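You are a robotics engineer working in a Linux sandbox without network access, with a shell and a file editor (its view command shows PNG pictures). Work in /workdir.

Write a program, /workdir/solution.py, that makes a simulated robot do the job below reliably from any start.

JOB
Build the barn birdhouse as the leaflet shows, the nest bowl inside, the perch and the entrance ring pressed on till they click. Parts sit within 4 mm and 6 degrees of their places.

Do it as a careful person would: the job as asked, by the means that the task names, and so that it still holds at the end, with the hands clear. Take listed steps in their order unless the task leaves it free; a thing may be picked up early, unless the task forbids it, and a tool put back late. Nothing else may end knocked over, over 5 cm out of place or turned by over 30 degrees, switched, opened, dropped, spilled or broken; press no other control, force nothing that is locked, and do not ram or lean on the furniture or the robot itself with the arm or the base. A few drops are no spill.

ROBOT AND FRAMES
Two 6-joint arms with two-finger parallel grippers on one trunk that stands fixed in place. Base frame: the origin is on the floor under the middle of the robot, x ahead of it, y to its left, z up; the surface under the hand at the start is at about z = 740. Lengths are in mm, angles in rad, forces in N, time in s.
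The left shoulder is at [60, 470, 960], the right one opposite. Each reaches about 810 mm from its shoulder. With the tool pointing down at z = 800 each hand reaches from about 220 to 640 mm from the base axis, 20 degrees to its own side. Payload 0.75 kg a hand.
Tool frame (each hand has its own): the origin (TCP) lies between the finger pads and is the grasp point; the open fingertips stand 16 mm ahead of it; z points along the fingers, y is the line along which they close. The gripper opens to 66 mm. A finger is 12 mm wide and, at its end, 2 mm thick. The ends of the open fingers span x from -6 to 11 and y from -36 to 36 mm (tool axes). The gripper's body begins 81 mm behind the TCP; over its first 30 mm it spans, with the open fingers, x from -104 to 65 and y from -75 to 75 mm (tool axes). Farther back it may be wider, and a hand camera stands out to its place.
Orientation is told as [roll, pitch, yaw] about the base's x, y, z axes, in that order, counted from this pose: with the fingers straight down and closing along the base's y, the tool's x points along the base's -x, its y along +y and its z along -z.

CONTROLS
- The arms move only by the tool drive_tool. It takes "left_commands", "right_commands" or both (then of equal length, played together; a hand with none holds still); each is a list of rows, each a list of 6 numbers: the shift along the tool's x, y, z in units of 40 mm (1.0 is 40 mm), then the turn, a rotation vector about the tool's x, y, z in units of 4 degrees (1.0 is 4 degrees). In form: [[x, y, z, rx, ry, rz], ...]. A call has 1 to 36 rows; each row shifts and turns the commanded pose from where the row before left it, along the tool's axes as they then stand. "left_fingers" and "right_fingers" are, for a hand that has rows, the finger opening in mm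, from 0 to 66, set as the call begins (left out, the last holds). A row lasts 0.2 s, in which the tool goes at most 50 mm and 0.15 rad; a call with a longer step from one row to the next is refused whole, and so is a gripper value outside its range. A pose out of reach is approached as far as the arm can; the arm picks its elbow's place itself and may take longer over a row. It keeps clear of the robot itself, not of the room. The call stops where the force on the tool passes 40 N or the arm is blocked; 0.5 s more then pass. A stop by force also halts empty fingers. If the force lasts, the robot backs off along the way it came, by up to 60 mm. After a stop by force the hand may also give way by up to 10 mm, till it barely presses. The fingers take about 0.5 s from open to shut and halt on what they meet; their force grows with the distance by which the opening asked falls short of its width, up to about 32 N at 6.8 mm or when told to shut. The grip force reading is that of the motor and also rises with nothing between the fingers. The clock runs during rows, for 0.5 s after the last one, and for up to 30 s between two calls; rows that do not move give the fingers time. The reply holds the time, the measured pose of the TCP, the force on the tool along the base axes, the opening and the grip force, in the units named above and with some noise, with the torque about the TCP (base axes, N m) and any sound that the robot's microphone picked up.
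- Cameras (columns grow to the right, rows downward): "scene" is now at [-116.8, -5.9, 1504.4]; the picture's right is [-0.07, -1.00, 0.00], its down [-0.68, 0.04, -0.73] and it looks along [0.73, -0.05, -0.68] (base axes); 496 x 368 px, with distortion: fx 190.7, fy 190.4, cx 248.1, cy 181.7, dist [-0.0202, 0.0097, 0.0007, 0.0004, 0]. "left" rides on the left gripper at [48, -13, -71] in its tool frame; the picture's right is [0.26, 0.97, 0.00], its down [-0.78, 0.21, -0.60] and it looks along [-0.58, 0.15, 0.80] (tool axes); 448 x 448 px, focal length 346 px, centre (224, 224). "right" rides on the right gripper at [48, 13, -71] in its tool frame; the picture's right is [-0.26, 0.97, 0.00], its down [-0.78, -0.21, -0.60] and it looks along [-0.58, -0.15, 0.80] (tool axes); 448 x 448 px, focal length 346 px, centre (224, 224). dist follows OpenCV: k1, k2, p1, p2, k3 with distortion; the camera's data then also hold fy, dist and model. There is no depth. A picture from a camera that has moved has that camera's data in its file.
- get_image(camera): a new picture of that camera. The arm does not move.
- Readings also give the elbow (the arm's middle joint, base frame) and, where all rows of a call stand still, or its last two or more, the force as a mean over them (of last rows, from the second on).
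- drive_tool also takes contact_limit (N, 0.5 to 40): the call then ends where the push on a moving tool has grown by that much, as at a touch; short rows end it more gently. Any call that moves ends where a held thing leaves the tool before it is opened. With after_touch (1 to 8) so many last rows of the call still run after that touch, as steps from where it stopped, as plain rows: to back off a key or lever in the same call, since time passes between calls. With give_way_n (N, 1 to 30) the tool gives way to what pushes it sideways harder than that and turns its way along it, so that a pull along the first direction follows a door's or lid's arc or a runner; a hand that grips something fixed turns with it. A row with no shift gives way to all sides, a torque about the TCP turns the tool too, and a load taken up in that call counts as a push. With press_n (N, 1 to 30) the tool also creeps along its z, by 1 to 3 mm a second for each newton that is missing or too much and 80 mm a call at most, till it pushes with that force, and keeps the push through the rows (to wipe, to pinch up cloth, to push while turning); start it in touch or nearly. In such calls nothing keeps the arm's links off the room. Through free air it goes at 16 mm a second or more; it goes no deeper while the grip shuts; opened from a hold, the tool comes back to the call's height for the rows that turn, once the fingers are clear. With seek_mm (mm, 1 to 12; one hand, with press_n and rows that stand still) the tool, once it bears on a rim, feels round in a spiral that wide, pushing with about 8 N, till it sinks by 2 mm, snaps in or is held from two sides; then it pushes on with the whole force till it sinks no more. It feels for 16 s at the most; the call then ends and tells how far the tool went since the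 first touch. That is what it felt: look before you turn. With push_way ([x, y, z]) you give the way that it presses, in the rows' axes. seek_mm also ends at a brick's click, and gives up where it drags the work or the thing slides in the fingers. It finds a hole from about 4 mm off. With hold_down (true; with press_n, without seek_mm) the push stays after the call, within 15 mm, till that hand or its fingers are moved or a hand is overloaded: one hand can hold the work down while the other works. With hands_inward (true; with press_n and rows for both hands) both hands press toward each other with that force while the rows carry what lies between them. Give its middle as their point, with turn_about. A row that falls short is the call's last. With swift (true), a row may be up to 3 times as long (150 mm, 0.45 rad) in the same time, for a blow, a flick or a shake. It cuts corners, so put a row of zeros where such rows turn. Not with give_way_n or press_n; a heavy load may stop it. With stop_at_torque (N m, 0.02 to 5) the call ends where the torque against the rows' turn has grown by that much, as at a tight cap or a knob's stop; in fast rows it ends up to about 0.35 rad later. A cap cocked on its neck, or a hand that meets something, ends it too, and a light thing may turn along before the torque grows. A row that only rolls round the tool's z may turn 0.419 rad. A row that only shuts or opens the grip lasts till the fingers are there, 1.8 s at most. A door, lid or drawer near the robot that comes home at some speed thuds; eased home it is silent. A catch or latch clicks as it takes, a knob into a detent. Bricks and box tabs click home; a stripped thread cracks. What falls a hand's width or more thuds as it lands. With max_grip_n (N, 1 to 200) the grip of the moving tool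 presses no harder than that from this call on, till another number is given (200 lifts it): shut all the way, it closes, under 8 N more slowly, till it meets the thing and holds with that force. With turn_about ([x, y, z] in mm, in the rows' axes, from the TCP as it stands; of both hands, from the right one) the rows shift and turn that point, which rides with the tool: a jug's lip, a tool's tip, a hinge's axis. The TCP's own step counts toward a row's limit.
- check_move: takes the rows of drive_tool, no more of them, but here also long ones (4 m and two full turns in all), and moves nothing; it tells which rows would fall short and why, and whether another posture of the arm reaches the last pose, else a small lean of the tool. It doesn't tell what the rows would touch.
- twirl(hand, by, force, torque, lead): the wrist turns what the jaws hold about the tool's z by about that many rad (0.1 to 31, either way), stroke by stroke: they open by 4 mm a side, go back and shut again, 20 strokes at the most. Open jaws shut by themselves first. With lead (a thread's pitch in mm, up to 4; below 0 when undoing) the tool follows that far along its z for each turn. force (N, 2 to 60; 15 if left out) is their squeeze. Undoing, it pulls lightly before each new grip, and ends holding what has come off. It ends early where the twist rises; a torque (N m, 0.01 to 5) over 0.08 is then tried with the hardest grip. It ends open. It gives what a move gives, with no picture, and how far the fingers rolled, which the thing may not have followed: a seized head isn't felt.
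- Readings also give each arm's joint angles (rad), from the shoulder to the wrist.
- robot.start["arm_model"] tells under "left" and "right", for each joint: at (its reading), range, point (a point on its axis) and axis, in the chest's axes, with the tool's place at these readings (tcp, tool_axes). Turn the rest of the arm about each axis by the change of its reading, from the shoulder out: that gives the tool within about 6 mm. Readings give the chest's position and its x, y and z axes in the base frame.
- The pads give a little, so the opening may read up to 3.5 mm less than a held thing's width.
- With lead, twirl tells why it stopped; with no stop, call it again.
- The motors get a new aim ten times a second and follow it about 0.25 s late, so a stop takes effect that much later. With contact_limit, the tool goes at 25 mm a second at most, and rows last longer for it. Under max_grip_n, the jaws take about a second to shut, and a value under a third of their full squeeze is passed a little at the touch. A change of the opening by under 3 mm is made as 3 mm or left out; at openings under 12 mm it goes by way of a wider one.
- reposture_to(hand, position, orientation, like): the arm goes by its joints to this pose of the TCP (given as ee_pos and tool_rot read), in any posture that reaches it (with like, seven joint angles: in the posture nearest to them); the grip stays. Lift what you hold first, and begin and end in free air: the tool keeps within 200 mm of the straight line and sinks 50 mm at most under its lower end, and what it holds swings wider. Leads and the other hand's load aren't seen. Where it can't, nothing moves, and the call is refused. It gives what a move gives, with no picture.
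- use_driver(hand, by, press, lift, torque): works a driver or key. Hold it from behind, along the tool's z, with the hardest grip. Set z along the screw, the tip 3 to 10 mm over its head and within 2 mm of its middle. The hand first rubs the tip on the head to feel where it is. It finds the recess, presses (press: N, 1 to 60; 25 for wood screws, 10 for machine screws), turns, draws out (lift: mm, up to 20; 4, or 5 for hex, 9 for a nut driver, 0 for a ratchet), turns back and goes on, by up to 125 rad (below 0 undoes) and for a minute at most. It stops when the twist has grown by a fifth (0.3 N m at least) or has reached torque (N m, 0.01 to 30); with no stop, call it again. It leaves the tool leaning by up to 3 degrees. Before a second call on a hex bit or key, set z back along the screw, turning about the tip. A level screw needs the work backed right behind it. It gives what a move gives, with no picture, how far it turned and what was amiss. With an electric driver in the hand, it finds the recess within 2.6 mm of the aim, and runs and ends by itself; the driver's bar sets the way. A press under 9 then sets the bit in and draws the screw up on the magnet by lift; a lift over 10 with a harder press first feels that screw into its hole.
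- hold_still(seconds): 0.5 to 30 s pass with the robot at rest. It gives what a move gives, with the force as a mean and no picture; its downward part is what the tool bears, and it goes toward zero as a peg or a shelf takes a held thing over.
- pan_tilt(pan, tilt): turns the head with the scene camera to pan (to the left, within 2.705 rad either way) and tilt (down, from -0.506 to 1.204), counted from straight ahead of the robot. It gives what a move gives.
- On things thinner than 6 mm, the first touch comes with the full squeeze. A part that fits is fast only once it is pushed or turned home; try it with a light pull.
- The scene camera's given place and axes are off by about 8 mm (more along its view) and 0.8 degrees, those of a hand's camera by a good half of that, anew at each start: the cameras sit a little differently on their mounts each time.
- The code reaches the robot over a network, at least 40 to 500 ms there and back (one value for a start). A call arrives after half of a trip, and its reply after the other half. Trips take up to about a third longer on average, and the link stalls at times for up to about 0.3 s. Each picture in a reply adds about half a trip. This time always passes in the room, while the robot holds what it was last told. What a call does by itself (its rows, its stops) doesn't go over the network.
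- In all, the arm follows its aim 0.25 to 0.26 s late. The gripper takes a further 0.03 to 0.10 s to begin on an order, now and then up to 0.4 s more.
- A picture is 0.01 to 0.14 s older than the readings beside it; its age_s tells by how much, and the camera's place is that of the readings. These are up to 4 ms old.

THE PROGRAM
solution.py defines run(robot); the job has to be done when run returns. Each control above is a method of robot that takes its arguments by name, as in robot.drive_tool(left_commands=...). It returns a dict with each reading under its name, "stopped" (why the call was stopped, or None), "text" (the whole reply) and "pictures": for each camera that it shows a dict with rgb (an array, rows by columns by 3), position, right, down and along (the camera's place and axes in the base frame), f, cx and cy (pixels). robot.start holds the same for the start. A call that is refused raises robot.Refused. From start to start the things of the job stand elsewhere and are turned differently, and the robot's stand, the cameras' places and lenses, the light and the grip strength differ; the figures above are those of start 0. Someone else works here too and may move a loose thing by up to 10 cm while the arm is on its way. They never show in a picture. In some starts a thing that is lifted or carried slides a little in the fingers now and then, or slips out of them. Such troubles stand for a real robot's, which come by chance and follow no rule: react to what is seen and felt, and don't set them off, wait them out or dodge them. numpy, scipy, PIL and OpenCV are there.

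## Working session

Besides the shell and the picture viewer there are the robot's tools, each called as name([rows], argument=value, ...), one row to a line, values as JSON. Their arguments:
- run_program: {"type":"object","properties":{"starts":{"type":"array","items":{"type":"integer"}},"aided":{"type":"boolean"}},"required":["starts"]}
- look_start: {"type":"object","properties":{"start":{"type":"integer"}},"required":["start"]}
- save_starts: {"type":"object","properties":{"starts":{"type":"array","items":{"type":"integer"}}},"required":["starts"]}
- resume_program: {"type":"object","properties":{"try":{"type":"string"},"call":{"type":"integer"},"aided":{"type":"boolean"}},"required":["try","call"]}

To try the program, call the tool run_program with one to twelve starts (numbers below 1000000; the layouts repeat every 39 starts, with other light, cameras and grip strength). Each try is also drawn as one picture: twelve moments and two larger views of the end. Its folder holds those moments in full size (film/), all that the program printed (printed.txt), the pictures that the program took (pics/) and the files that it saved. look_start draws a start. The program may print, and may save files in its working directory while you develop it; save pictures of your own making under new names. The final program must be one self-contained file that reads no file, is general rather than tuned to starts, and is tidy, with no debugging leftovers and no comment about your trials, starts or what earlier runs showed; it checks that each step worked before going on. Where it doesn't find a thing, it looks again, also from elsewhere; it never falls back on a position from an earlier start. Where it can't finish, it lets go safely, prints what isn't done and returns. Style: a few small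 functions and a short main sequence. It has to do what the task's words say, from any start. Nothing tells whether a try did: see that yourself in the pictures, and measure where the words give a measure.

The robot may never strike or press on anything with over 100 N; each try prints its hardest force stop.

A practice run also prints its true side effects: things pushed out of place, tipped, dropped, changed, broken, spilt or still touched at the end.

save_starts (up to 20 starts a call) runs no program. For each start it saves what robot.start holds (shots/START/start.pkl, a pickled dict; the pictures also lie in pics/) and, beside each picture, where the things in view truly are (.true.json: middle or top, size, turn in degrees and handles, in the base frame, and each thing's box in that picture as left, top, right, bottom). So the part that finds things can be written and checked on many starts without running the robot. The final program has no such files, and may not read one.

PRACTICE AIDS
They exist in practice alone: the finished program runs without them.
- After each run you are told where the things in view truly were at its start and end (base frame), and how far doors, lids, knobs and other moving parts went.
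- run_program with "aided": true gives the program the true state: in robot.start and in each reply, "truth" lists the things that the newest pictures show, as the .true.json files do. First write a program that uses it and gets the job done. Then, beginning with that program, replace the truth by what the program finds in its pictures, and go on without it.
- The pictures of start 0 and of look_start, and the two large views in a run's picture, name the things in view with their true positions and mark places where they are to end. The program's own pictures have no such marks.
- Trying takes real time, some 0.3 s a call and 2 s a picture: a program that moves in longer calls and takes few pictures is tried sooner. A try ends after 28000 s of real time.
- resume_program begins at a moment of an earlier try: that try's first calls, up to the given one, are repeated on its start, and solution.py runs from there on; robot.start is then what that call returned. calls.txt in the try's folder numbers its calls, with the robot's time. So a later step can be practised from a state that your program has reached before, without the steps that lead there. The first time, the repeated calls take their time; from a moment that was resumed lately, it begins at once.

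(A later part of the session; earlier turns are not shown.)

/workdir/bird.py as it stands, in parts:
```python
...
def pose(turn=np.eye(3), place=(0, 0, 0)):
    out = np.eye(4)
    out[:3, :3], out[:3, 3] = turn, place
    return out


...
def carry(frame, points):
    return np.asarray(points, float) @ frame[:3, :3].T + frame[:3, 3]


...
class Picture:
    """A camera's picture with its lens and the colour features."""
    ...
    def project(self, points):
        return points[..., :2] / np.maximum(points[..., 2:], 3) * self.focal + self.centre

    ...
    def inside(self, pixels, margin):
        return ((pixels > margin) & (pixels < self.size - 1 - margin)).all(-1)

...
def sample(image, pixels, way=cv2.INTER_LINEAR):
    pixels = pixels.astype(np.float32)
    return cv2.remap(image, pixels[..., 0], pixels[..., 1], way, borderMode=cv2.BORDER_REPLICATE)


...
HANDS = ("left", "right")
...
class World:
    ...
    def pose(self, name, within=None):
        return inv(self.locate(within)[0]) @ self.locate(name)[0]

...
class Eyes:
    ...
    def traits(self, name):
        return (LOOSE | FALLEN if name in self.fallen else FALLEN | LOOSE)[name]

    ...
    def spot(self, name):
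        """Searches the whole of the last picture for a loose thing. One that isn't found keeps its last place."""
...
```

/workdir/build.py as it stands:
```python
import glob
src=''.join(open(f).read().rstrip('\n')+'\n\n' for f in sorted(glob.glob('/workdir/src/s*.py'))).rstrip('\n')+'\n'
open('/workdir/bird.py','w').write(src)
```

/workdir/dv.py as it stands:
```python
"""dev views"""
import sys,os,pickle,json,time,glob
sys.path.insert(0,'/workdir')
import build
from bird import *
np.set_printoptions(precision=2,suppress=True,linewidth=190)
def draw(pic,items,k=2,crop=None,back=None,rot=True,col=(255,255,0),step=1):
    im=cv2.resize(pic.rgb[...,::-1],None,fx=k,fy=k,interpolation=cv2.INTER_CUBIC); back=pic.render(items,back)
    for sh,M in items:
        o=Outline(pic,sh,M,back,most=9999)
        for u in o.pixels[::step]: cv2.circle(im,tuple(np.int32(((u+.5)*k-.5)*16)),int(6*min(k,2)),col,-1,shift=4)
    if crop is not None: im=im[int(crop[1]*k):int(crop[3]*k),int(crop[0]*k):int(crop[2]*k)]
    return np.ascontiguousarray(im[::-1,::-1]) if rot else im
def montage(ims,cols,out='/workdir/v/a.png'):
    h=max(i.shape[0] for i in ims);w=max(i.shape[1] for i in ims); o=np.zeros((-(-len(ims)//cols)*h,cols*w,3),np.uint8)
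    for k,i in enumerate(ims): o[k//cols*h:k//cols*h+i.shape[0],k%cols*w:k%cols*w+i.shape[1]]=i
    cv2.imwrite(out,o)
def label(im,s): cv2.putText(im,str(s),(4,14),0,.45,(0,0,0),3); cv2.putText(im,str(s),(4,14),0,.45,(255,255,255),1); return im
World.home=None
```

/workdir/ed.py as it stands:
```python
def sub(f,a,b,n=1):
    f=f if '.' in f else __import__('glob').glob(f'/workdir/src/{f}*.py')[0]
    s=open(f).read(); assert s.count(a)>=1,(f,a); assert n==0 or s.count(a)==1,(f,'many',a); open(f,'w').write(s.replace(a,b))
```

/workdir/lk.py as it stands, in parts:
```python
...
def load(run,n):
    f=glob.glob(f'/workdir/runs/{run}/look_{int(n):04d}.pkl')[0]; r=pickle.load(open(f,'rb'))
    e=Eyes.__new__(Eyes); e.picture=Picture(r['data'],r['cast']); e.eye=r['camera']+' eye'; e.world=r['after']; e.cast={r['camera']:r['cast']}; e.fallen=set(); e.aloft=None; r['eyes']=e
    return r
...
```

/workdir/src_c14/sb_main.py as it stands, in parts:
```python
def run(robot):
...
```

save_starts(starts=[366,1000,1001,1002,1003,1004,1005,1006,1007,1008,1009,1010,1011,1012,1013,1014,1015,1016,1017,1018])

```text
shots/366: start.pkl, pics/000_scene.true.json, pics/000_right.true.json, pics/000_left.true.json
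shots/1000: start.pkl, pics/000_scene.true.json, pics/000_right.true.json, pics/000_left.true.json
shots/1001: start.pkl, pics/000_scene.true.json, pics/000_right.true.json, pics/000_left.true.json
shots/1002: start.pkl, pics/000_scene.true.json, pics/000_right.true.json, pics/000_left.true.json
shots/1003: start.pkl, pics/000_scene.true.json, pics/000_right.true.json, pics/000_left.true.json
shots/1004: start.pkl, pics/000_scene.true.json, pics/000_right.true.json, pics/000_left.true.json
shots/1005: start.pkl, pics/000_scene.true.json, pics/000_right.true.json, pics/000_left.true.json
shots/1006: start.pkl, pics/000_scene.true.json, pics/000_right.true.json, pics/000_left.true.json
shots/1007: start.pkl, pics/000_scene.true.json, pics/000_right.true.json, pics/000_left.true.json
shots/1008: start.pkl, pics/000_scene.true.json, pics/000_right.true.json, pics/000_left.true.json
shots/1009: start.pkl, pics/000_scene.true.json, pics/000_right.true.json, pics/000_left.true.json
shots/1010: start.pkl, pics/000_scene.true.json, pics/000_right.true.json, pics/000_left.true.json
shots/1011: start.pkl, pics/000_scene.true.json, pics/000_right.true.json, pics/000_left.true.json
shots/1012: start.pkl, pics/000_scene.true.json, pics/000_right.true.json, pics/000_left.true.json
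shots/1013: start.pkl, pics/000_scene.true.json, pics/000_right.true.json, pics/000_left.true.json
shots/1014: start.pkl, pics/000_scene.true.json, pics/000_right.true.json, pics/000_left.true.json
shots/1015: start.pkl, pics/000_scene.true.json, pics/000_right.true.json, pics/000_left.true.json
shots/1016: start.pkl, pics/000_scene.true.json, pics/000_right.true.json, pics/000_left.true.json
shots/1017: start.pkl, pics/000_scene.true.json, pics/000_right.true.json, pics/000_left.true.json
shots/1018: start.pkl, pics/000_scene.true.json, pics/000_right.true.json, pics/000_left.true.json
```

```bash
cd /workdir && cat > t43.py <<'E'
from lk import *
rows=[]
for d in sorted(glob.glob('shots/*'),key=lambda d:int(d[6:])):
    s=pickle.load(open(d+'/start.pkl','rb')); o=[]
    for c in ('scene','left','right'):
        P=Picture(s['pictures'][c],0); pts=np.array([[x,y,746] for x in range(380,560,10) for y in range(-350,350,10)],float)
        u=P.project(carry(inv(P.told),pts)); u=u[P.inside(u,2)]
        o.append(np.median(sample(P.tint,u[None])[0],0)[0]-MEAN[1][0] if len(u)>20 else np.nan); o.append(P.rgb.mean())
    print(d[6:],np.round(o,2))
s=pickle.load(open('shots/366/start.pkl','rb'))
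montage([s['pictures'][c]['rgb'][...,::-1].copy() for c in ('scene','left','right')],3)
E
python t43.py | awk '{printf "%s | ", $0; if (NR%2==0) print ""}'
```

```text
0 [ -0.09 111.39   0.04 134.96  -0.14 119.69] | 1 [ -0.05 118.89   0.07 129.89   0.07 120.35] | 
2 [ -0.04 113.88  -0.06 109.1   -0.08 118.5 ] | 3 [  0.14 124.98  -0.03 118.11   0.14 130.52] | 
4 [  0.1  106.73   0.03 110.98  -0.02 113.13] | 5 [ -0.03 112.93  -0.02 119.43  -0.03 123.55] | 
6 [ -0.05 109.8   -0.14 126.56  -0.19 109.55] | 7 [  0.04 128.85   0.05 121.93  -0.03 118.88] | 
8 [ -0.04 118.37   0.   117.9   -0.12 111.25] | 9 [  0.1  116.99  -0.08 117.36   0.13 126.48] | 
10 [ -0.08 110.25  -0.03 119.49  -0.06 118.4 ] | 11 [  0.12 116.83  -0.17 105.91   0.   112.18] | 
12 [  0.16 136.25  -0.07 115.05   0.12 124.65] | 13 [  0.07 127.01   0.05 124.95   0.02 115.75] | 
14 [  0.03 108.19  -0.03 113.07  -0.03 108.63] | 15 [  0.07 119.94   0.08 119.52   0.05 126.96] | 
16 [ -0.01 113.62  -0.07 126.65  -0.08 107.21] | 17 [ -0.13 119.08  -0.07 116.78  -0.35  91.88] | 
18 [ -0.13 107.76   0.08 125.71  -0.13 112.7 ] | 19 [ -0.17 110.7   -0.06 130.71  -0.22 109.8 ] | 
20 [ -0.09 101.23  -0.1  108.52   0.   119.73] | 21 [  0.05 110.78   0.   108.26   0.06 128.97] | 
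22 [  0.05 113.68  -0.07 116.65   0.   122.59] | 23 [  0.06 105.19  -0.22 102.02  -0.18 107.61] | 
24 [  0.08 130.09   0.04 133.01  -0.04 117.9 ] | 25 [  0.01 115.8   -0.13 101.75  -0.08 115.97] | 
26 [ -0.04 113.4   -0.14 123.17  -0.21  98.53] | 27 [ -0.02 116.26  -0.01 124.92   0.01 121.43] | 
28 [  0.   116.6   -0.05 117.46  -0.18 109.67] | 29 [  0.02 119.94   0.12 128.07  -0.15  99.35] | 
30 [ -0.04 113.07   0.01 115.    -0.07 117.55] | 31 [  0.06 120.43    nan 112.41   0.13 130.64] | 
32 [  0.03 120.44    nan 106.97  -0.33  95.9 ] | 33 [ -0.08 106.75  -0.17 119.99  -0.12 110.24] | 
34 [  0.04 117.52  -0.11 111.82  -0.08 110.88] | 35 [  0.04 126.5    0.01 120.72  -0.1  109.29] | 
36 [  0.1  119.85   0.12 128.32  -0.16 104.3 ] | 37 [ -0.05  97.2    0.02 134.6    0.06 129.62] | 
38 [  0.04 119.18   0.02 129.33   0.05 120.86] | 366 [  0.41 174.66  -0.03 111.19   0.03 118.45] | 
1000 [  0.06 117.24   0.03 116.15  -0.18 111.23] | 1001 [ -0.07 116.19  -0.17 114.78  -0.08 114.75] | 
1002 [ -0.02 123.63   0.02 125.91   0.07 122.7 ] | 1003 [ -0.06 118.14  -0.02 124.35   0.03 147.55] | 
1004 [  0.14 118.67  -0.07 105.2   -0.23  89.1 ] | 1005 [  0.13 132.59    nan 119.87   0.09 137.41] | 
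1006 [  0.08 128.24   0.06 121.37   0.1  128.52] | 1007 [ -0.01 101.93   0.05 113.84  -0.18 100.39] | 
1008 [ -0.15 108.6   -0.13 119.77  -0.26  94.69] | 1009 [  0.05 120.91  -0.03 115.72  -0.1  107.8 ] | 
1010 [ -0.07 120.44   0.03 127.87   0.   131.51] | 1011 [  0.08 103.26   0.12 122.59  -0.13 110.12] | 
1012 [  0.01 124.52  -0.04 126.16  -0.11 115.82] | 1013 [  0.19 131.74  -0.   121.18  -0.01 113.06] | 
1014 [  0.02 123.05  -0.11 111.99   0.   129.78] | 1015 [ -0.07 103.49  -0.1  100.9    0.07 125.29] | 
1016 [ -0.09 110.75   0.11 136.29  -0.09 120.99] | 1017 [  0.09 122.48  -0.15 100.74   0.09 121.71] | 
1018 [ -0.12 101.69   0.17 128.51  -0.1  108.05] | 
```

View /workdir/v/a.png

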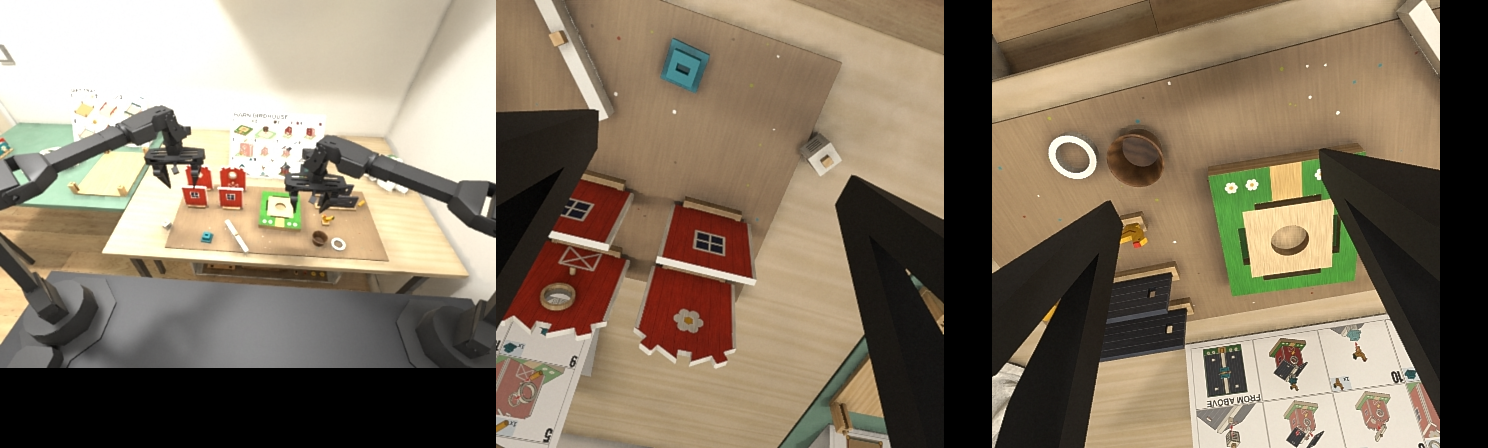

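```bash
cd /workdir && cp -r src src_c15 && python - <<'E'
import subprocess,re,numpy as np
out=subprocess.run('python t43.py',shell=True,capture_output=True,text=True).stdout
A=np.array([[float(v) for v in l.split('[')[1].rstrip(']').split()] for l in out.splitlines()])
for k in range(3):
    d,m=A[:,2*k],np.log(A[:,2*k+1]/120); ok=~np.isnan(d)
    print(d[ok].std(),(d-m)[ok].mean(),(d-m)[ok].std(),np.abs((d-m)[ok]).max(),np.polyfit(m[ok],d[ok],1))
E
cat src/sb_main.py
```

```text
0.09680236606233202 0.04199863012343666 0.07315248080526573 0.2302416633305429 [0.75011123 0.03518844]
0.0855815564600367 -0.014139402729510947 0.07323610064710105 0.19322476123729773 [ 0.67169665 -0.01741185]
0.11432577169700903 -0.01723440824301644 0.06128889002475451 0.17667535860690253 [ 0.98734607 -0.01773052]


def run(robot):
    builder = Builder(robot)
    try:
        builder.survey()
        for name in PARTS:
            builder.mount(name)
        builder.return_board()
        undone = builder.review()
    except (Trouble, robot.Refused) as trouble:
        print("Stopped:", trouble)
        undone = [name for name in PARTS if name not in builder.places]
    builder.retire()
    print("Not in place: " + ", ".join(undone) if undone else "The birdhouse is built.")
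```

```bash
cd /workdir && cat src/sa_build.py
```

```text
# ---------------------------------------------------------------- handling the parts

class Handler(Scout):
    """Picks parts up, carries them and puts them down."""

    def __init__(self, robot):
        super().__init__(robot)
        self.places, self.snapped, self.oriented = {}, set(), set()

    def behold(self, hand, name, scale=1):
        self.eyes.take(hand)
        self.world.slacken(name, scale)
        return self.eyes.measure(name)

    def seize(self, name, move):
        """Closes the fingers on a part."""
        world, hand, arm, part = self.world, move.hand, self.arms[move.hand], move.part

        def tool(back):
            return world.pose(name) @ move.grasp @ shift(0, 0, -back)
        world.blocked.append(tool(0))
        arm.travel(backward(hand, tool(BACK_OFF)), part.opening)
        world.blocked.pop()
        for back in (26, 17) if name == "floor" else (20, 0):
            if not self.behold(hand, name, .7):
                raise Lost(name)
            arm.glide(tool(back), 7)
        arm.settle(tool(back), 1)
        if back:
            arm.glide(tool(0), 4)
            log('      entered', to_twist(inv(tool(0)) @ arm.tool()) * [1, 1, 1, 57, 57, 57])
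        if (inv(tool(0)) @ arm.tool())[2, 3] < (-5.5 if back else -3.5) or gap(tool(0), arm.tool())[0] > 7:
            world.blocked.append(tool(0))
            arm.let_go(part.opening)
            raise Trouble(f"the way to the {name} is blocked")
        width = arm.grip(0)
        log('gripped', name, width, to_twist(inv(tool(0)) @ arm.tool()) * [1, 1, 1, 57, 57, 57])
        if abs(width - part.width + 1) > 5:
            world.blocked.append(tool(0))
            arm.let_go(part.opening)
            raise Trouble(f"the fingers missed the {name}")
        self.move, self.source = move, world.pose(name, "board")
        askew = to_twist(shift(-PAD) @ inv(tool(0)) @ arm.tool() @ shift(PAD)) * [1, 0, 1, 0, 1, 0]
        world.put(name, hand, inv(move.grasp @ about(PAD, to_pose(askew))), spread(.8, .8))
        arm.load, arm.unladen = name, arm.sag
        self.eyes.fallen.discard(name)

    def pick(self, name, move):
        world, hand, arm, part = self.world, move.hand, self.arms[move.hand], move.part
        out = (world.pose("floor") @ part.mouth)[:3, 2] if world.parent[name] == "floor" else Z
        self.arms[OTHER[hand]].park()
        self.seize(name, move)
        if name == "floor":
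            arm.sag = arm.sag + LADEN
            arm.follow(skid(world, hand, arm.carried()), free=False)
            log('skid', arm.joints())
        arm.glide(shift(out * part.lift) @ arm.tool(), 5, free=False)
        self.check_hold(hand, name, 2)
        log('in hand', name, world.opening[hand], to_twist(shift(-PAD) @ world.pose(name, hand) @ move.grasp @ shift(PAD)) * [1, 1, 1, 57, 57, 57])

    def pass_on(self, name, site):
        """Gives a part that was picked up as it lay to the other hand."""
        (joints, move), giver, opening = passing(self.world, name, site), self.arms[self.move.hand], self.move.part.opening
        self.arms[move.hand].park()
        giver.travel(joints)
        self.check_hold(giver.hand, name, 2)
        self.seize(name, move)
        self.source = RACKED.get(name, shift(-100, 200 * np.sign(SHOULDER[move.hand][1]), 0))
        giver.let_go(opening)
        giver.park()
        self.check_hold(move.hand, name, 2)

    def check_hold(self, hand, name, scale=1):
        """Measures the held part. One that was picked up as it lay may be hidden by the fingers."""
        if self.world.opening[hand] < 3 or not self.behold(hand, name, scale) and self.move.part is PARTS[name]:
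            raise Lost(name)

    def let_go(self, hand, name):
        self.arms[hand].let_go(self.move.part.opening - 4 * (name == "floor"))

    def lower(self, hand, name, frame, look=True):
        """Stands the held part at a pose."""
        arm, above = self.arms[hand], 7 + 12 * (name in RACKED)

        def tool(height):
            return shift(0, 0, height) @ frame @ inv(self.world.pose(name, hand))
        arm.travel(backward(hand, tool(PARTS[name].lift)))
        if look:
            self.check_hold(hand, name)
        arm.glide(tool(above), 7)
        arm.settle(tool(above), 2)
        arm.glide(tool(-5 if name == "floor" else -3), 2, free=False)

    def regrip(self, hand, name):
        """Stands a part that has slid in the fingers where it came from, and takes hold of it anew."""
        world, arm = self.world, self.arms[hand]
        if name in LOOSE:
            return self.set_down(hand, name, world.pose("board") @ self.source)
        self.lower(hand, name, world.pose("board") @ self.source)
        self.check_hold(hand, name, 2)
        tool = world.pose(name) @ self.move.grasp
        arm.grip(PARTS[name].width + 8)
        arm.glide(tool, 3)
        arm.settle(tool, 1.5)
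        arm.grip(0)
        world.put(name, hand, inv(self.move.grasp), spread(1.5, 1.5))
        arm.glide(shift(Z * PARTS[name].lift) @ arm.tool(), 5, free=False)
        self.check_hold(hand, name, 2)

    def set_down(self, hand, name, frame):
        world = self.world
        self.lower(hand, name, frame)
        log('set down', to_twist(inv(frame) @ world.pose(name)) * [1, 1, 1, 57, 57, 57])
        reached = world.pose(name)
        if reached[2, 3] > frame[2, 3] + 8:
            self.arms[hand].glide(shift(0, 0, 30) @ self.arms[hand].tool(), 5)
            raise Trouble(f"something lies where the {name} is to stand")
        yaw = np.degrees(to_twist(reached @ inv(frame))[5])
        self.eyes.rest(name, shift(reached[:2, 3], frame[2, 3]) @ spin(Z, yaw) @ pose(frame[:3, :3]), 2.5, 2.5)
        self.let_go(hand, name)
        if not self.behold(hand, name):
            raise Lost(name)

    def shift_aside(self, name, site):
        """Moves a loose part to where it is better taken. False if there is no such move."""
        move, frame = relay(self.world, name, site) or (None, None)
        if move:
            log('relay', name, move.hand, move.ease, frame[:3, 3])
            self.pick(name, move)
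            self.set_down(move.hand, name, frame)
        return bool(move)

    def behind(self, name):
        """How far behind the board's back edge a part lies."""
        return carry(self.world.pose(name, "board"), HULLS[name])[:, 0].min() - 170

    def rake(self, name, way):
        """Slides a part along a way with a fingertip on its top: on the near end if it lies behind the board."""
        frame, (low, high) = self.world.pose(name), SHAPES[name].boxes[0]
        hand, axis = self.nearer(frame[:3, 3]), np.abs(frame[2, :3]).argmax()
        arm, top = self.arms[hand], carry(frame, HULLS[name][HULLS[name][:, axis] == (high if frame[2, axis] > 0 else low)[axis]])
        if self.behind(name) > 25:
            top = top[norm(top - top[norm(top - SHOULDER[hand], axis=1).argmin()], axis=1) < 32]
        touch = inv(frame) @ touching(self.world, hand, name, top.mean(0), -Z, way=way)
        arm.travel(backward(hand, self.world.pose(name) @ touch @ shift(0, 0, -BACK_OFF - 15)), 30)
        if not self.behold(hand, name):
            raise Lost(name)
        touch = self.world.pose(name) @ touch
        arm.glide(shift(Z * 8) @ touch, 7, 0)
        arm.settle(shift(Z * 8) @ touch, 2)
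        stroke = [*np.linspace(Z * 4, -Z * 12, 5), *np.linspace(-Z * 12, way - Z * 12, 14)]
        arm.follow(backward(hand, [shift(step) @ touch for step in stroke]), free=False)
        log('raked', way, (arm.tool() - touch)[:3, 3])
        with contextlib.suppress(Trouble):
            arm.glide(shift(Z * 40) @ arm.tool(), 7)
        self.refind(name)

    def drag(self, hand, grasp, way):
        """Slides the board over the table by one of its racks."""
        world, arm = self.world, self.arms[hand]

        def tool(back):
            return world.pose("board") @ grasp @ shift(0, 0, -back)
        self.arms[OTHER[hand]].park()
        arm.travel(backward(hand, tool(BACK_OFF)), RACK_OPENING)
        self.eyes.take(hand)
        self.eyes.measure_all(world.known())
        arm.glide(tool(0), 7)
        arm.settle(tool(0), 1.5)
        if abs(arm.grip(0) - 24) < 4:
            point = carry(arm.tool(), PAD)
            with contextlib.suppress(Trouble):
                arm.haul(way)
            self.follow_board(point, (carry(arm.tool(), PAD) - point) * [1, 1, 0])
        arm.let_go(RACK_OPENING)
        self.locate_board(hand)

    def follow_board(self, point, moved):
        """Notes that a point of the board has moved; pulled off its middle, the board turns as well."""
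        board = self.world.pose("board")
        lever = (point - board[:3, 3]) * [1, 1, 0]
        yaw = np.degrees(np.cross(lever, moved)[2] / (lever @ lever + 230 ** 2))
        log('board moved', moved, yaw)
        move = adjoint(inv(board) @ shift(point))
        cover = move @ spread((3, 3, .2), (.1, .1, 2)) @ move.T
        self.world.put("board", None, shift(moved) @ about(point, spin(Z, yaw)) @ board, cover)

    def locate_board(self, hand):
        """Measures the board anew by the house and by what else stands on it."""
        point = self.world.pose("floor")[:3, 3]
        for slant in (1, .3, 2):
            wish = unit(unit((point - SHOULDER[hand]) * [1, 1, 0]) * slant - Z)
            if self.watch(hand, point, 280, wish, ignore=SHAPES) and (self.eyes.measure("floor") or self.eyes.spot("floor")):
                self.eyes.measure_all(self.world.known())
                return log('board', to_twist(self.world.pose('board')) * [1, 1, 1, 57, 57, 57])
        raise Trouble("the floor is not to be seen")

    def splay(self):
        """How much farther apart the gables' tops are than their feet."""
        return np.subtract(*[carry(self.world.pose(name, "floor"), Z * NOTCH)[1] for name in GABLES]) - 108

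    def square_up(self):
        """Leans the gables, which the beam's friction keeps splayed, against the walls: by a fingertip or a held panel's end."""
        world, touches = self.world, {}

        def tool(hand, depth):
            touch, inward = touches[hand]
            return world.pose("floor") @ shift(inward * depth) @ touch
        self.park()
        for hand, name, inward in zip(HANDS, GABLES, (-Y, Y)):
            arm = self.arms[hand]
            if arm.load:
                touch = shift(-inward * 134 - Z * 15) @ PARTS[arm.load].place @ self.move.turn @ world.pose(hand, arm.load)
            else:
                touch = touching(world, hand, name, Z * 96 - X * 38 - inward * 58, inward, world.pose("floor"))
            touches[hand] = touch, inward
            arm.travel(backward(hand, tool(hand, -40)), 0)
            self.eyes.take(hand)
            self.eyes.measure_all(["floor", name])
            arm.glide(tool(hand, -9), 8)
            arm.settle(tool(hand, -9), 1)
        for hand, arm in self.arms.items():
            arm.follow(backward(hand, [tool(hand, depth) for depth in np.linspace(-8, 2, 8)]), free=False)
            log('nudge', hand, to_twist(inv(world.pose('floor', None)) @ arm.tool() @ inv(touches[hand][0]))[:3], (world.pose(hand, 'floor') - touches[hand][0])[:3, 3])
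        for hand, arm in self.arms.items():
            arm.glide(tool(hand, -40), 8)
        for name in [*GABLES, "beam"]:
            world.put(name, "floor", self.places[name], world.slack(name) * 2)

    def clinch(self, name, hand, fitting=None):
        """Squeezes the perch or the ring home, with one finger behind the gable. True at its snap."""
        arm, (opening, width), grasp = self.arms[hand], PINCHES[name][2:], pinching(self.world, name, hand)
        clear, reached, heard = (148 - grasp[2, 3]) / -grasp[2, 2], opening, ""

        def tool(back):
            return self.world.pose("floor") @ grasp @ shift(0, 0, -back)
        arm.travel(backward(hand, tool(clear)), opening)
        if not self.behold(hand, "floor") | self.eyes.measure("front gable"):
            raise Lost("floor")
        with contextlib.suppress(Trouble):
            arm.glide(tool(3), 7)
            arm.settle(tool(3), 1.2)
            arm.glide(tool(0), 1.5, free=False)
            if norm((inv(tool(0)) @ arm.tool())[:3, 3] * [1, .6, .7]) < 4:
                reached, heard = arm.grip(width - 12), arm.heard
                log('clinch', hand, grasp[:3, 2], reached, heard, arm.reply[hand + '_gripper_force'], to_twist(inv(tool(0)) @ arm.tool()) * [1, 1, 1, 57, 57, 57])
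            if fitting and abs(reached - width) < 3 and not SNAP.search(heard):
                heard = fitting.rock(tool(0)[:3, 2])
        if SNAP.search(heard):
            self.snapped.add(name)
        else:
            self.world.blocked.append(tool(0))
        arm.grip(opening)
        arm.glide(tool(clear), 8)
        self.world.slacken("floor", 2)
        if reached < width - 5 and name not in self.snapped:
            raise Lost(name)
        return name in self.snapped


SNAP = re.compile("snap|click")
PECKS = [(0, 0), (0, 0), (0, .6), (0, -.6), (.6, 0), (-.6, 0), (0, 1.2), (0, -1.2)]
# For parts that go in by one edge first: the sides that edge may be on, and stations (mm to that side, mm up, tilt).
INTO_SLOT = [(-2, 2, 10), (-2, -3, 10), (2, -3.5, 10), (2, -4, 0), (.6, -7, 0)]
HOOKS = {"flower gable": ([Y], INTO_SLOT), "front gable": ([-Y], INTO_SLOT),
         "beam": ([X, -X], [(-3, 2, 18), (-3, -4, 18), (1.8, -4, 18), (1.8, -4, 0), (.6, -7, 0)]),
         "ring": ([Y], [(2, 1, 8), (2, -2.5, 8), (-1.5, -3, 8), (-1.2, -4, 2), (-.5, -5.5, 1)])}


class Fitting:
    """Brings a held part to its place. Motions are told in the mouth's frame, from where the part begins to enter."""

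    def __init__(self, builder, name):
        self.builder, self.world, self.name, self.part = builder, builder.world, name, PARTS[name]
        self.hand, self.place = builder.move.hand, self.part.place @ builder.move.turn
        self.arm, self.cameras, self.hosts = builder.arms[self.hand], [self.hand], HOSTS.get(name, ["floor"])
        self.tip = inv(self.place) @ self.part.mouth @ shift(0, 0, -self.part.depth)
        self.hold = self.world.pose(name, self.hand) @ self.tip
        self.weights = np.r_[1, 1, .3, np.maximum(self.part.half[::-1] * .5, 12), max(self.part.half.max() * .8, 12)]

    def mouth(self):
        """The mouth's pose, as the parts that form it really stand."""
        frames = [self.world.pose(host) @ inv(self.builder.places[host]) for host in self.hosts]
        if len(frames) == 1:
            return frames[0] @ self.part.mouth
        ends = [carry(frame, self.part.mouth[:3, 3] + Y * y) for frame, y in zip(frames, (54, -54))]
        return pose((self.world.pose("floor") @ self.part.mouth)[:3, :3], np.mean(ends, 0))

    def tool(self, motion):
        return self.mouth() @ motion @ inv(self.hold)

    def reached(self):
        return inv(self.mouth()) @ self.world.pose(self.name) @ self.tip

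    def sunk(self):
        """How deep the part is in, at its highest corner."""
        corners = carry(self.reached(), level(rect(*self.part.half * 1.6), 0))
< truncated lines 299-364 >
... is no room."""
        (sides, stations), options = HOOKS[self.name], []
        rows = np.vstack([np.linspace(first, second, 4, False) for first, second in zip(stations, stations[1:])])
        room = Room(self.world, self.hand, SHAPES)
        for side in sides:
            edge = side * (self.part.half @ np.abs(side[:2]))
            motions = [shift(side * mm + Z * z) @ about(edge, spin(np.cross(Z, side), tilt)) for mm, z, tilt in rows]
            joints = backward(self.hand, [self.tool(motion) for motion in motions])
            options.append((min(leeway(joints).min() * 100 + 4, room.clearance(joints, 20).min() - 6), side[0], motions))
        value, _, motions = max(options)
        log('hook', [round(option[0], 1) for option in options])
        if value > 0:
            self.hover(motions[0], .8)
            self.slide(motions[1:])
        return value > 0

    def enter(self):
        """Gets the part's end into its mouth: by hooking it, by straight tries a little apart, and by feeling round."""
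        for attempt, aim in enumerate(PECKS):
            self.sight()
            if not (self.name in HOOKS and (attempt % 2 == 0 or self.name == "ring") and self.hook()):
                self.hover(shift(aim, 1.8), .5)
                self.slide([shift(aim, z) for z in np.linspace(1, -3.5, 6)], short=True)
            for radius in (1.3, 2.3)[:attempt // 3 if self.name in (*GABLES, *ROOF, "perch") else attempt + 1]:
                if self.sunk() < 1.4:
                    self.slide(self.circling(radius, -3.5))
            if self.sunk() >= 1.4:
                return
            self.arm.glide(self.tool(shift(0, 0, 6)), 3)
            if "panel" in self.name and attempt and self.builder.splay() > 1.9:
                break
        raise Trouble(f"the {self.name} does not go in")

    def seat(self):
        """Slides the part home, or as far as it goes before its snap."""
        depth = self.part.depth - 2 * (self.name in PINCHES)
        for radius, beyond in ((0, 1), (1, 2), (1.8, 4), (2.5, 6)):
            if self.sunk() > depth - (2.4 if self.name in ROOF else radius * .9 if self.name == "perch" else 1.6):
                return
            zs = np.linspace(min(self.reached()[2, 3], -3.5), -depth - beyond, 8)
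            self.slide([shift(0, 0, z) for z in zs] + (self.circling(radius, zs[-1]) if radius else []))
            if self.sunk() < .5:
                break
        if self.sunk() < depth / 2:
            raise Trouble(f"the {self.name} sticks")

    def rock(self, way):
        """Presses in the rim that lies along a way, while the other hand squeezes the near one. Gives what is heard."""
        far, self.arm.heard = unit(way @ self.mouth()[:3, :3] * [1, 1, 0]), ""
        for push, tilt in ((3, 2), (6, 4), (10, 4), (0, 0)):
            if tilt == 0 or not SNAP.search(self.arm.heard):
                motion = shift(0, 0, -self.part.depth - push) @ about(-24 * far, spin(np.cross(Z, far), tilt))
                self.arm.glide(self.tool(motion), 3, free=False)
                log('rock', push, tilt, self.arm.heard, self.world.opening, to_twist(self.reached()) * [1, 1, 1, 57, 57, 57])
        return self.arm.heard

    def straighten(self):
        """Draws a leaning roof back over the floor's middle by the part that sits on it."""
        for gain in (1, 1.5, 2):
            lean = (self.world.pose(self.name, "floor") - self.place)[1, 3]
            log('lean', round(lean, 1), [round((self.world.pose(g, 'floor') @ shift(0, 0, 125))[1, 3], 1) for g in GABLES])
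            if abs(lean) < 1.5:
                return
            self.slide([shift(0, -lean * gain * share, -self.part.depth) for share in (.3, .6, 1)])

    def release(self):
        offset = to_twist(inv(self.place) @ self.world.pose(self.name, "floor"))
        self.world.put(self.name, "floor", self.place, spread(1.5, 1.5), offset * .7)
        self.builder.places[self.name] = self.place
        self.builder.let_go(self.hand, self.name)
        self.sight()


class Builder(Handler):
    """Works through the leaflet, taking up each part from the state that it is in."""

    def site(self):
        """Where the floor is, or is to go: near enough for both arms, the path toward the right one."""
        if "floor" in self.places:
            return self.world.pose("floor")
        board = self.world.pose("board")
        return shift(carry(board, (-98, 12 - board[1, 3], 26)))

    def in_the_way(self, name):
        world, site = self.world, self.site()
        plot = inv([site @ shift(0, -10, 0)]), np.array([[80, 90, 100]])
        near = distances(carry(world.pose(name), HULLS[name]), plot).min()
        return near < 12 or near < 60 and mounting(world, name, site).ease < 2

    def misplaced(self, name):
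        if name == "floor" or name in self.snapped:
            return False
        part, frame = PARTS[name], self.world.pose(name, "floor")
        middle = shift(SHAPES[name].boxes[0].mean(0))
        mm, degrees = min([gap(frame @ like @ middle, part.place @ middle) for like in part.alike], key=lambda miss: miss[1])
        if len(part.alike) > 4:
            degrees = np.degrees(np.arccos(np.clip(frame[:3, 2] @ part.place[:3, 2], -1, 1)))
        log('off', name, round(mm, 1), round(degrees, 1))
        return (mm > 4.7 or degrees > 8) if name in PINCHES else (mm > 3.2 or degrees > 5)

    def at_the_brink(self, name):
        return carry(self.world.pose(name, "board"), HULLS[name])[:, 0].min() < -168

    def clear_of(self, hinders):
        """Moves one loose part that hinders aside. True if none does."""
        for name in SMALL:
            if name in self.world.parent and name not in self.places and hinders(name):
                if not self.shift_aside(name, self.site()):
                    raise Trouble(f"the {name} is in the way")
                return False
        return True

    def racks(self, side):
        """The empty racks on one side of the board, or else all of them."""
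        names = [name for name in RACKED if RACKED[name][1, 3] * side > 0]
        return [name for name in names if name in self.places] or names

    def drawn(self, side):
        """How far one side of the board has come from where it was."""
        return carry(self.world.pose("board"), Y * side * 220) - carry(self.world.home, Y * side * 220)

    def draw_nearer(self, name, mm):
        """Works toward drawing the board nearer on a part's side. False if it can come no nearer."""
        side = np.sign(self.world.pose(name, "board")[1, 3])
        helps = (self.world.parent[name] == "board" or -5 < self.behind(name) < 55) and norm(self.drawn(side)) < 70
        hold = helps and handle(self.world, self.racks(side), -X * mm)
        if hold and self.clear_of(self.at_the_brink):
            self.drag(*hold, -X * mm)
        return bool(hold)

    def fetch(self, name):
        """Picks a part up, or first moves it or the board to where it is better taken."""
        toppled = name in TOPPLED and self.world.pose(name)[2, 2] < .9 or name in self.eyes.fallen & {*LEANT}
        if name in ("perch", "hat") and name not in self.oriented and not toppled:
            self.orient_hat() if name == "hat" else self.orient_perch()
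            self.oriented.add(name)
        move = mounting(self.world, name, self.site())
        log('plan', name, move.hand, round(move.ease, 1), 'z', move.grasp[:3, 2])
        if name in LOOSE and move.ease <= 1 and self.shift_aside(name, self.site()):
            return
        if toppled and move.ease <= 1:
            move = raising(self.world, name)
            log('raising', name, move.hand, round(move.ease, 1), 'z', (self.world.pose(name) @ move.grasp)[:3, 2])
            lying = name == "beam" or name in RACKED and abs(self.world.pose(name)[2, 1]) > .85
            if move.ease < 0 and lying and (way := sliding(self.world, name)) is not None:
                return self.rake(name, way)
        if move.ease < (-.5 if name in LOOSE else 1.5) and self.draw_nearer(name, 50 if move.ease < -10 else 28):
            return
        if move.ease < 1 and self.behind(name) > 25:
            return self.rake(name, -X * min(self.behind(name) - 2, 70))
        if move.ease < -1.5:
            raise Trouble(f"the {name} is out of reach")
        self.pick(name, move)

    def return_board(self):
        """Pushes the board back if it was drawn far."""
        for _ in range(4):
            side = max((1, -1), key=lambda side: norm(self.drawn(side)))
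            way = -self.drawn(side) * [1, 1, 0]
            hold = norm(way) > 36 and handle(self.world, self.racks(side), way)
            if not hold:
                break
            self.drag(*hold, way)
        if norm(self.drawn(0)) > 45:
            raise Trouble("the board is not back in its place")

    def fit(self, name):
        if name == "floor":
            self.set_down(self.move.hand, name, self.site())
            self.places[name] = EYE
            return
        if "panel" in name and self.splay() > 1.6:
            self.square_up()
        fitting = self.f = Fitting(self, name)
        fitting.approach()
        if fitting.hampered():
            fitting.arm.glide(fitting.tool(shift(0, 0, 24)), 4)
            self.arms[OTHER[fitting.hand]].park()
            return self.regrip(fitting.hand, name)
        try:
            fitting.enter()
            fitting.seat()
            if name == "ring" and not any(self.clinch(name, OTHER[fitting.hand], fitting) for _ in range(3)):
                raise Trouble("the ring did not click")
        except Trouble:
            fitting.arm.glide(fitting.tool(shift(0, 0, 24)), 4)
            raise
        if name in ROOF:
            fitting.straighten()
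        fitting.release()
        log('splay', name == "beam" and self.splay())
        if name == "beam" and self.splay() > 1.3:
            self.square_up()

    def advance(self, name):
        """Takes the next step with a part. True once it is in place."""
        world = self.world
        if name not in world.parent:
            raise Lost(name)
        elif world.parent[name] in HANDS:
            self.fit(name) if self.move.part is PARTS[name] else self.pass_on(name, self.site())
        elif name not in self.places:
            if name != "floor" or self.clear_of(self.in_the_way):
                self.fetch(name)
        elif self.misplaced(name):
            del self.places[name]
        elif name in PINCHES and name not in self.snapped:
            self.arms["left"].park()
            if not self.clinch(name, "right"):
                raise Trouble(f"the {name} did not click")
            world.put(name, "floor", self.places[name], spread(1, 1))
        else:
            return True
        return False

    def refind(self, name):
        """Looks for a lost part: in the fingers, where it last was, and then all over the board."""
        world, holder = self.world, self.world.parent.get(name)
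        if holder in HANDS:
            if world.opening[holder] > 3 and self.regard(OTHER[holder], name):
                return
            with contextlib.suppress(Trouble):
                if world.opening[holder] > 3:
                    self.lower(holder, name, world.pose("board") @ self.source, look=False)
            with contextlib.suppress(Trouble):
                self.let_go(holder, name)
        if holder in (*HANDS, "floor"):
            self.eyes.fallen.add(name)
        if name == "floor":
            hand = self.nearer(world.pose(name)[:3, 3])
            with contextlib.suppress(Trouble):
                return self.locate_board(hand)
            self.overview([name])
            return self.locate_board(hand)
        last = [world.pose(name)[:3, 3]] if name in world.parent else []
        world.forget(name)
        self.oriented.discard(name)
        place = self.places.pop(name, PARTS[name].place)
        if last and norm(last[0] - (self.site() @ place)[:3, 3]) < 40 and self.inspect(name, "floor", place):
            self.places[name] = place
        else:
            if "panel" in name and all(norm(point[:2] - self.site()[:2, 3]) < 140 for point in last):
                self.search_roof(name)
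            self.sweep([name], [np.r_[point[:2], BOARD + 15] for point in last])
            if name in RACKED and name in world.parent and not self.regard(self.nearer(world.pose(name)[:3, 3]), name):
                world.forget(name)

    def recover(self, name, trouble, afresh):
        """Finds what is lost, or starts afresh with a held part that makes no headway."""
        if isinstance(trouble, Lost):
            self.refind(trouble.name)
        elif afresh and self.world.parent[name] in HANDS and self.move.part is PARTS[name]:
            self.oriented.discard(name)
            self.arms[OTHER[self.move.hand]].park()
            self.regrip(self.move.hand, name)
            if name in LOOSE:
                self.sweep(SMALL, [self.site()[:3, 3]])

    def mount(self, name):
        troubles = 0
        for _ in range(40):
            try:
                if self.advance(name):
                    return
            except Trouble as trouble:
                print(f"{name}: {trouble}")
                log('TROUBLE', trouble)
                troubles += 1
                if troubles > 7:
                    raise
                with contextlib.suppress(Trouble):
                    self.recover(name, trouble, troubles % 2 == 0)
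        raise Trouble(f"the {name} does not get to its place")

    def review(self):
        """Looks the house over from both sides. Gives the parts that are not in place."""
        seen = {"floor", "bowl"}
        for hand in HANDS:
            self.arms[OTHER[hand]].park()
            point = carry(self.world.pose("floor"), (0, 0, 110))
            if self.watch(hand, point, 260, unit(point - SHOULDER[hand]), ignore=self.places):
                for name in self.places:
                    self.world.slacken(name)
                seen |= {name for name in self.places if name != "bowl" and self.eyes.measure(name, far=name not in seen)}
        log('review', seen)
        return [name for name in PARTS if name not in self.places or self.misplaced(name)]

    def retire(self):
        """Puts back what a hand still holds, and the board, and takes both hands away."""
        regardless = contextlib.suppress(Trouble, self.robot.Refused)
        for hand, arm in self.arms.items():
            with regardless:
                if arm.load:
                    arm.glide(shift(0, 0, 30) @ arm.tool())
                    self.set_down(hand, arm.load, self.world.pose("board") @ self.source)
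            with regardless:
                if arm.load:
                    self.let_go(hand, arm.load)
        with regardless:
            if self.world.home is not None:
                self.return_board()
        for arm in self.arms.values():
            with regardless:
                arm.park()
```

```bash
cd /workdir && python - <<'E'
from ed import sub
sub('s7','''        self.cast = {camera: np.zeros(3) for camera in (*HANDS, "scene")}
''','''        self.cast = {camera: X * .85 * np.log(data["rgb"].mean() / 120) for camera, data in robot.start["pictures"].items()}
''')
sub('s7','''        found = score > (.62 if self.traits(name)[0] == "white" else .5)
''','''        found = score > (.62 if self.traits(name)[0] == "white" else .38 if name == "board" else .5)
''')
E
python build.py; grep -n "^X, Y\|^X =" bird.py; cat > t44.py <<'E'
from lk import *
import bird
bird.log=lambda *a: print(*a)
ims=[]
for n in (4,6,8):
    r=load('049_start366',n); e=r['eyes']; e.picture=Picture(r['data'],np.array([.32,0,0]))
    print(e.spot('board'),e.spot('floor')); 
    if 'floor' in e.world.parent: print(e.world.pose('board')[:3,3],e.world.pose('floor')[:3])
E
python t44.py; for d in runs/0{36,37,39,41,44,45,46,49}_*; do grep -m1 'spot score floor' $d/log.txt | awk '{print $6}'; done | sort -n | head -5 | tr '\n' ' '; grep -i "floor\|board" shots/366/pics/000_scene.true.json | head; python -c "
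import json; 
for t in json.load(open('/workdir/shots/366/pics/000_scene.true.json')): print(t) if 'floor' in str(t) or 'board' in str(t) else None" 2>&1 | cut -c1-300 | head
```

```text
19:X, Y, Z = np.eye(3)
spot score board 0.51
spot score floor 0.39
True False
spot score board 0.44
spot score floor 0.39
True False
spot score board 0.52
spot score floor 0.41
True False
0.47 0.51 0.55 0.57 0.57 {"time_s": 0.0, "things": [{"name": "birdhouse floor", "centre": [521.0, -92.0, 759.0], "size": [160.0, 180.0, 26.0], "yaw": -94.0, "tilt": 0, "foot_top_z": [746.0, 772.0], "box": [258, 191, 301, 232]}, {"name": "nest bowl", "centre": [390.0, -230.0, 763.0], "size": [53.0, 53.0, 34.0], "yaw": -90.0, "tilt": 0, "foot_top_z": [746.0, 780.0], "box": [312, 230, 327, 247]}, {"name": "front gable", "centre": [625.0, 110.0, 820.0], "size": [116.0, 147.0, 17.0], "yaw": -90.0, "tilt": 90, "foot_top_z": [746.0, 893.0], "box": [219, 165, 246, 191]}, {"name": "flower gable", "centre": [630.0, 255.0, 820.0], "size": [116.0, 8.0, 147.0], "yaw": -90.0, "tilt": 0, "foot_top_z": [746.0, 893.0], "box": [184, 165, 214, 188]}, {"name": "window wall", "centre": [530.0, 252.0, 804.0], "size": [99.0, 8.0, 116.0], "yaw": -90.0, "tilt": 0, "foot_top_z": [746.0, 862.0], "box": [181, 186, 209, 205]}, {"name": "roof panel", "centre": [630.0, -325.0, 783.0], "size": [74.0, 152.0, 8.0], "yaw": -174.0, "tilt": 90, "foot_top_z": [746.0, 820.0], "box": [315, 184, 354, 196]}, {"name": "window wall", "centre": [530.0, 108.0, 804.0], "size": [99.0, 8.0, 116.0], "yaw": -90.0, "tilt": 0, "foot_top_z": [746.0, 862.0], "box": [218, 187, 243, 208]}, {"name": "roof panel", "centre": [560.0, -325.0, 783.0], "size": [74.0, 152.0, 8.0], "yaw": -174.0, "tilt": 90, "foot_top_z": [746.0, 820.0], "box": [317, 195, 358, 208]},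 {"name": "ridge beam", "centre": [382.0, 73.0, 765.0], "size": [14.0, 152.0, 39.0], "yaw": 124.0, "tilt": 0, "foot_top_z": [746.0, 785.0], "box": [225, 220, 248, 255]}, {"name": "wooden cupola", "centre": [420.0, 346.0, 761.0], "size": [28.0, 28.0, 35.0], "yaw": 55.0, "tilt": 11, "foot_top_z": [740.0, 782.0], "box": [161, 219, 173, 231]}, {"name": "cupola roof", "centre": [377.0, 182.0, 758.0], "size": [38.0, 38.0, 24.0], "yaw": -96.0, "tilt": 0, "foot_top_z": [746.0, 770.0], "box": [201, 232, 214, 244]}, {"name": "rooster vane", "centre": [475.0, -272.0, 772.0], "size": [49.0, 6.0, 53.0], "yaw": -90.0, "tilt": 0, "foot_top_z": [746.0, 799.0], "box": [322, 214, 335, 223]}, {"name": "entrance ring", "centre": [379.0, -299.0, 752.0], "size": [48.0, 48.0, 12.0], "yaw": -166.0, "tilt": 0, "foot_top_z": [746.0, 758.0], "box": [331, 238, 345, 251]}, {"name": "wooden perch", "centre": [588.0, -441.0, 752.0], "size": [13.0, 13.0, 36.0], "yaw": -139.0, "tilt": 90, "foot_top_z": [746.0, 759.0], "box": [358, 201, 365, 207]}, {"name": "birdhouse project board", "centre": [500.0, -70.0, 749.0], "size": [800.0, 340.0, 18.0], "yaw": -90.0, "tilt": 0, "foot_top_z": [740.0, 758.0], "box": [165, 183, 389, 262]}]}
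```

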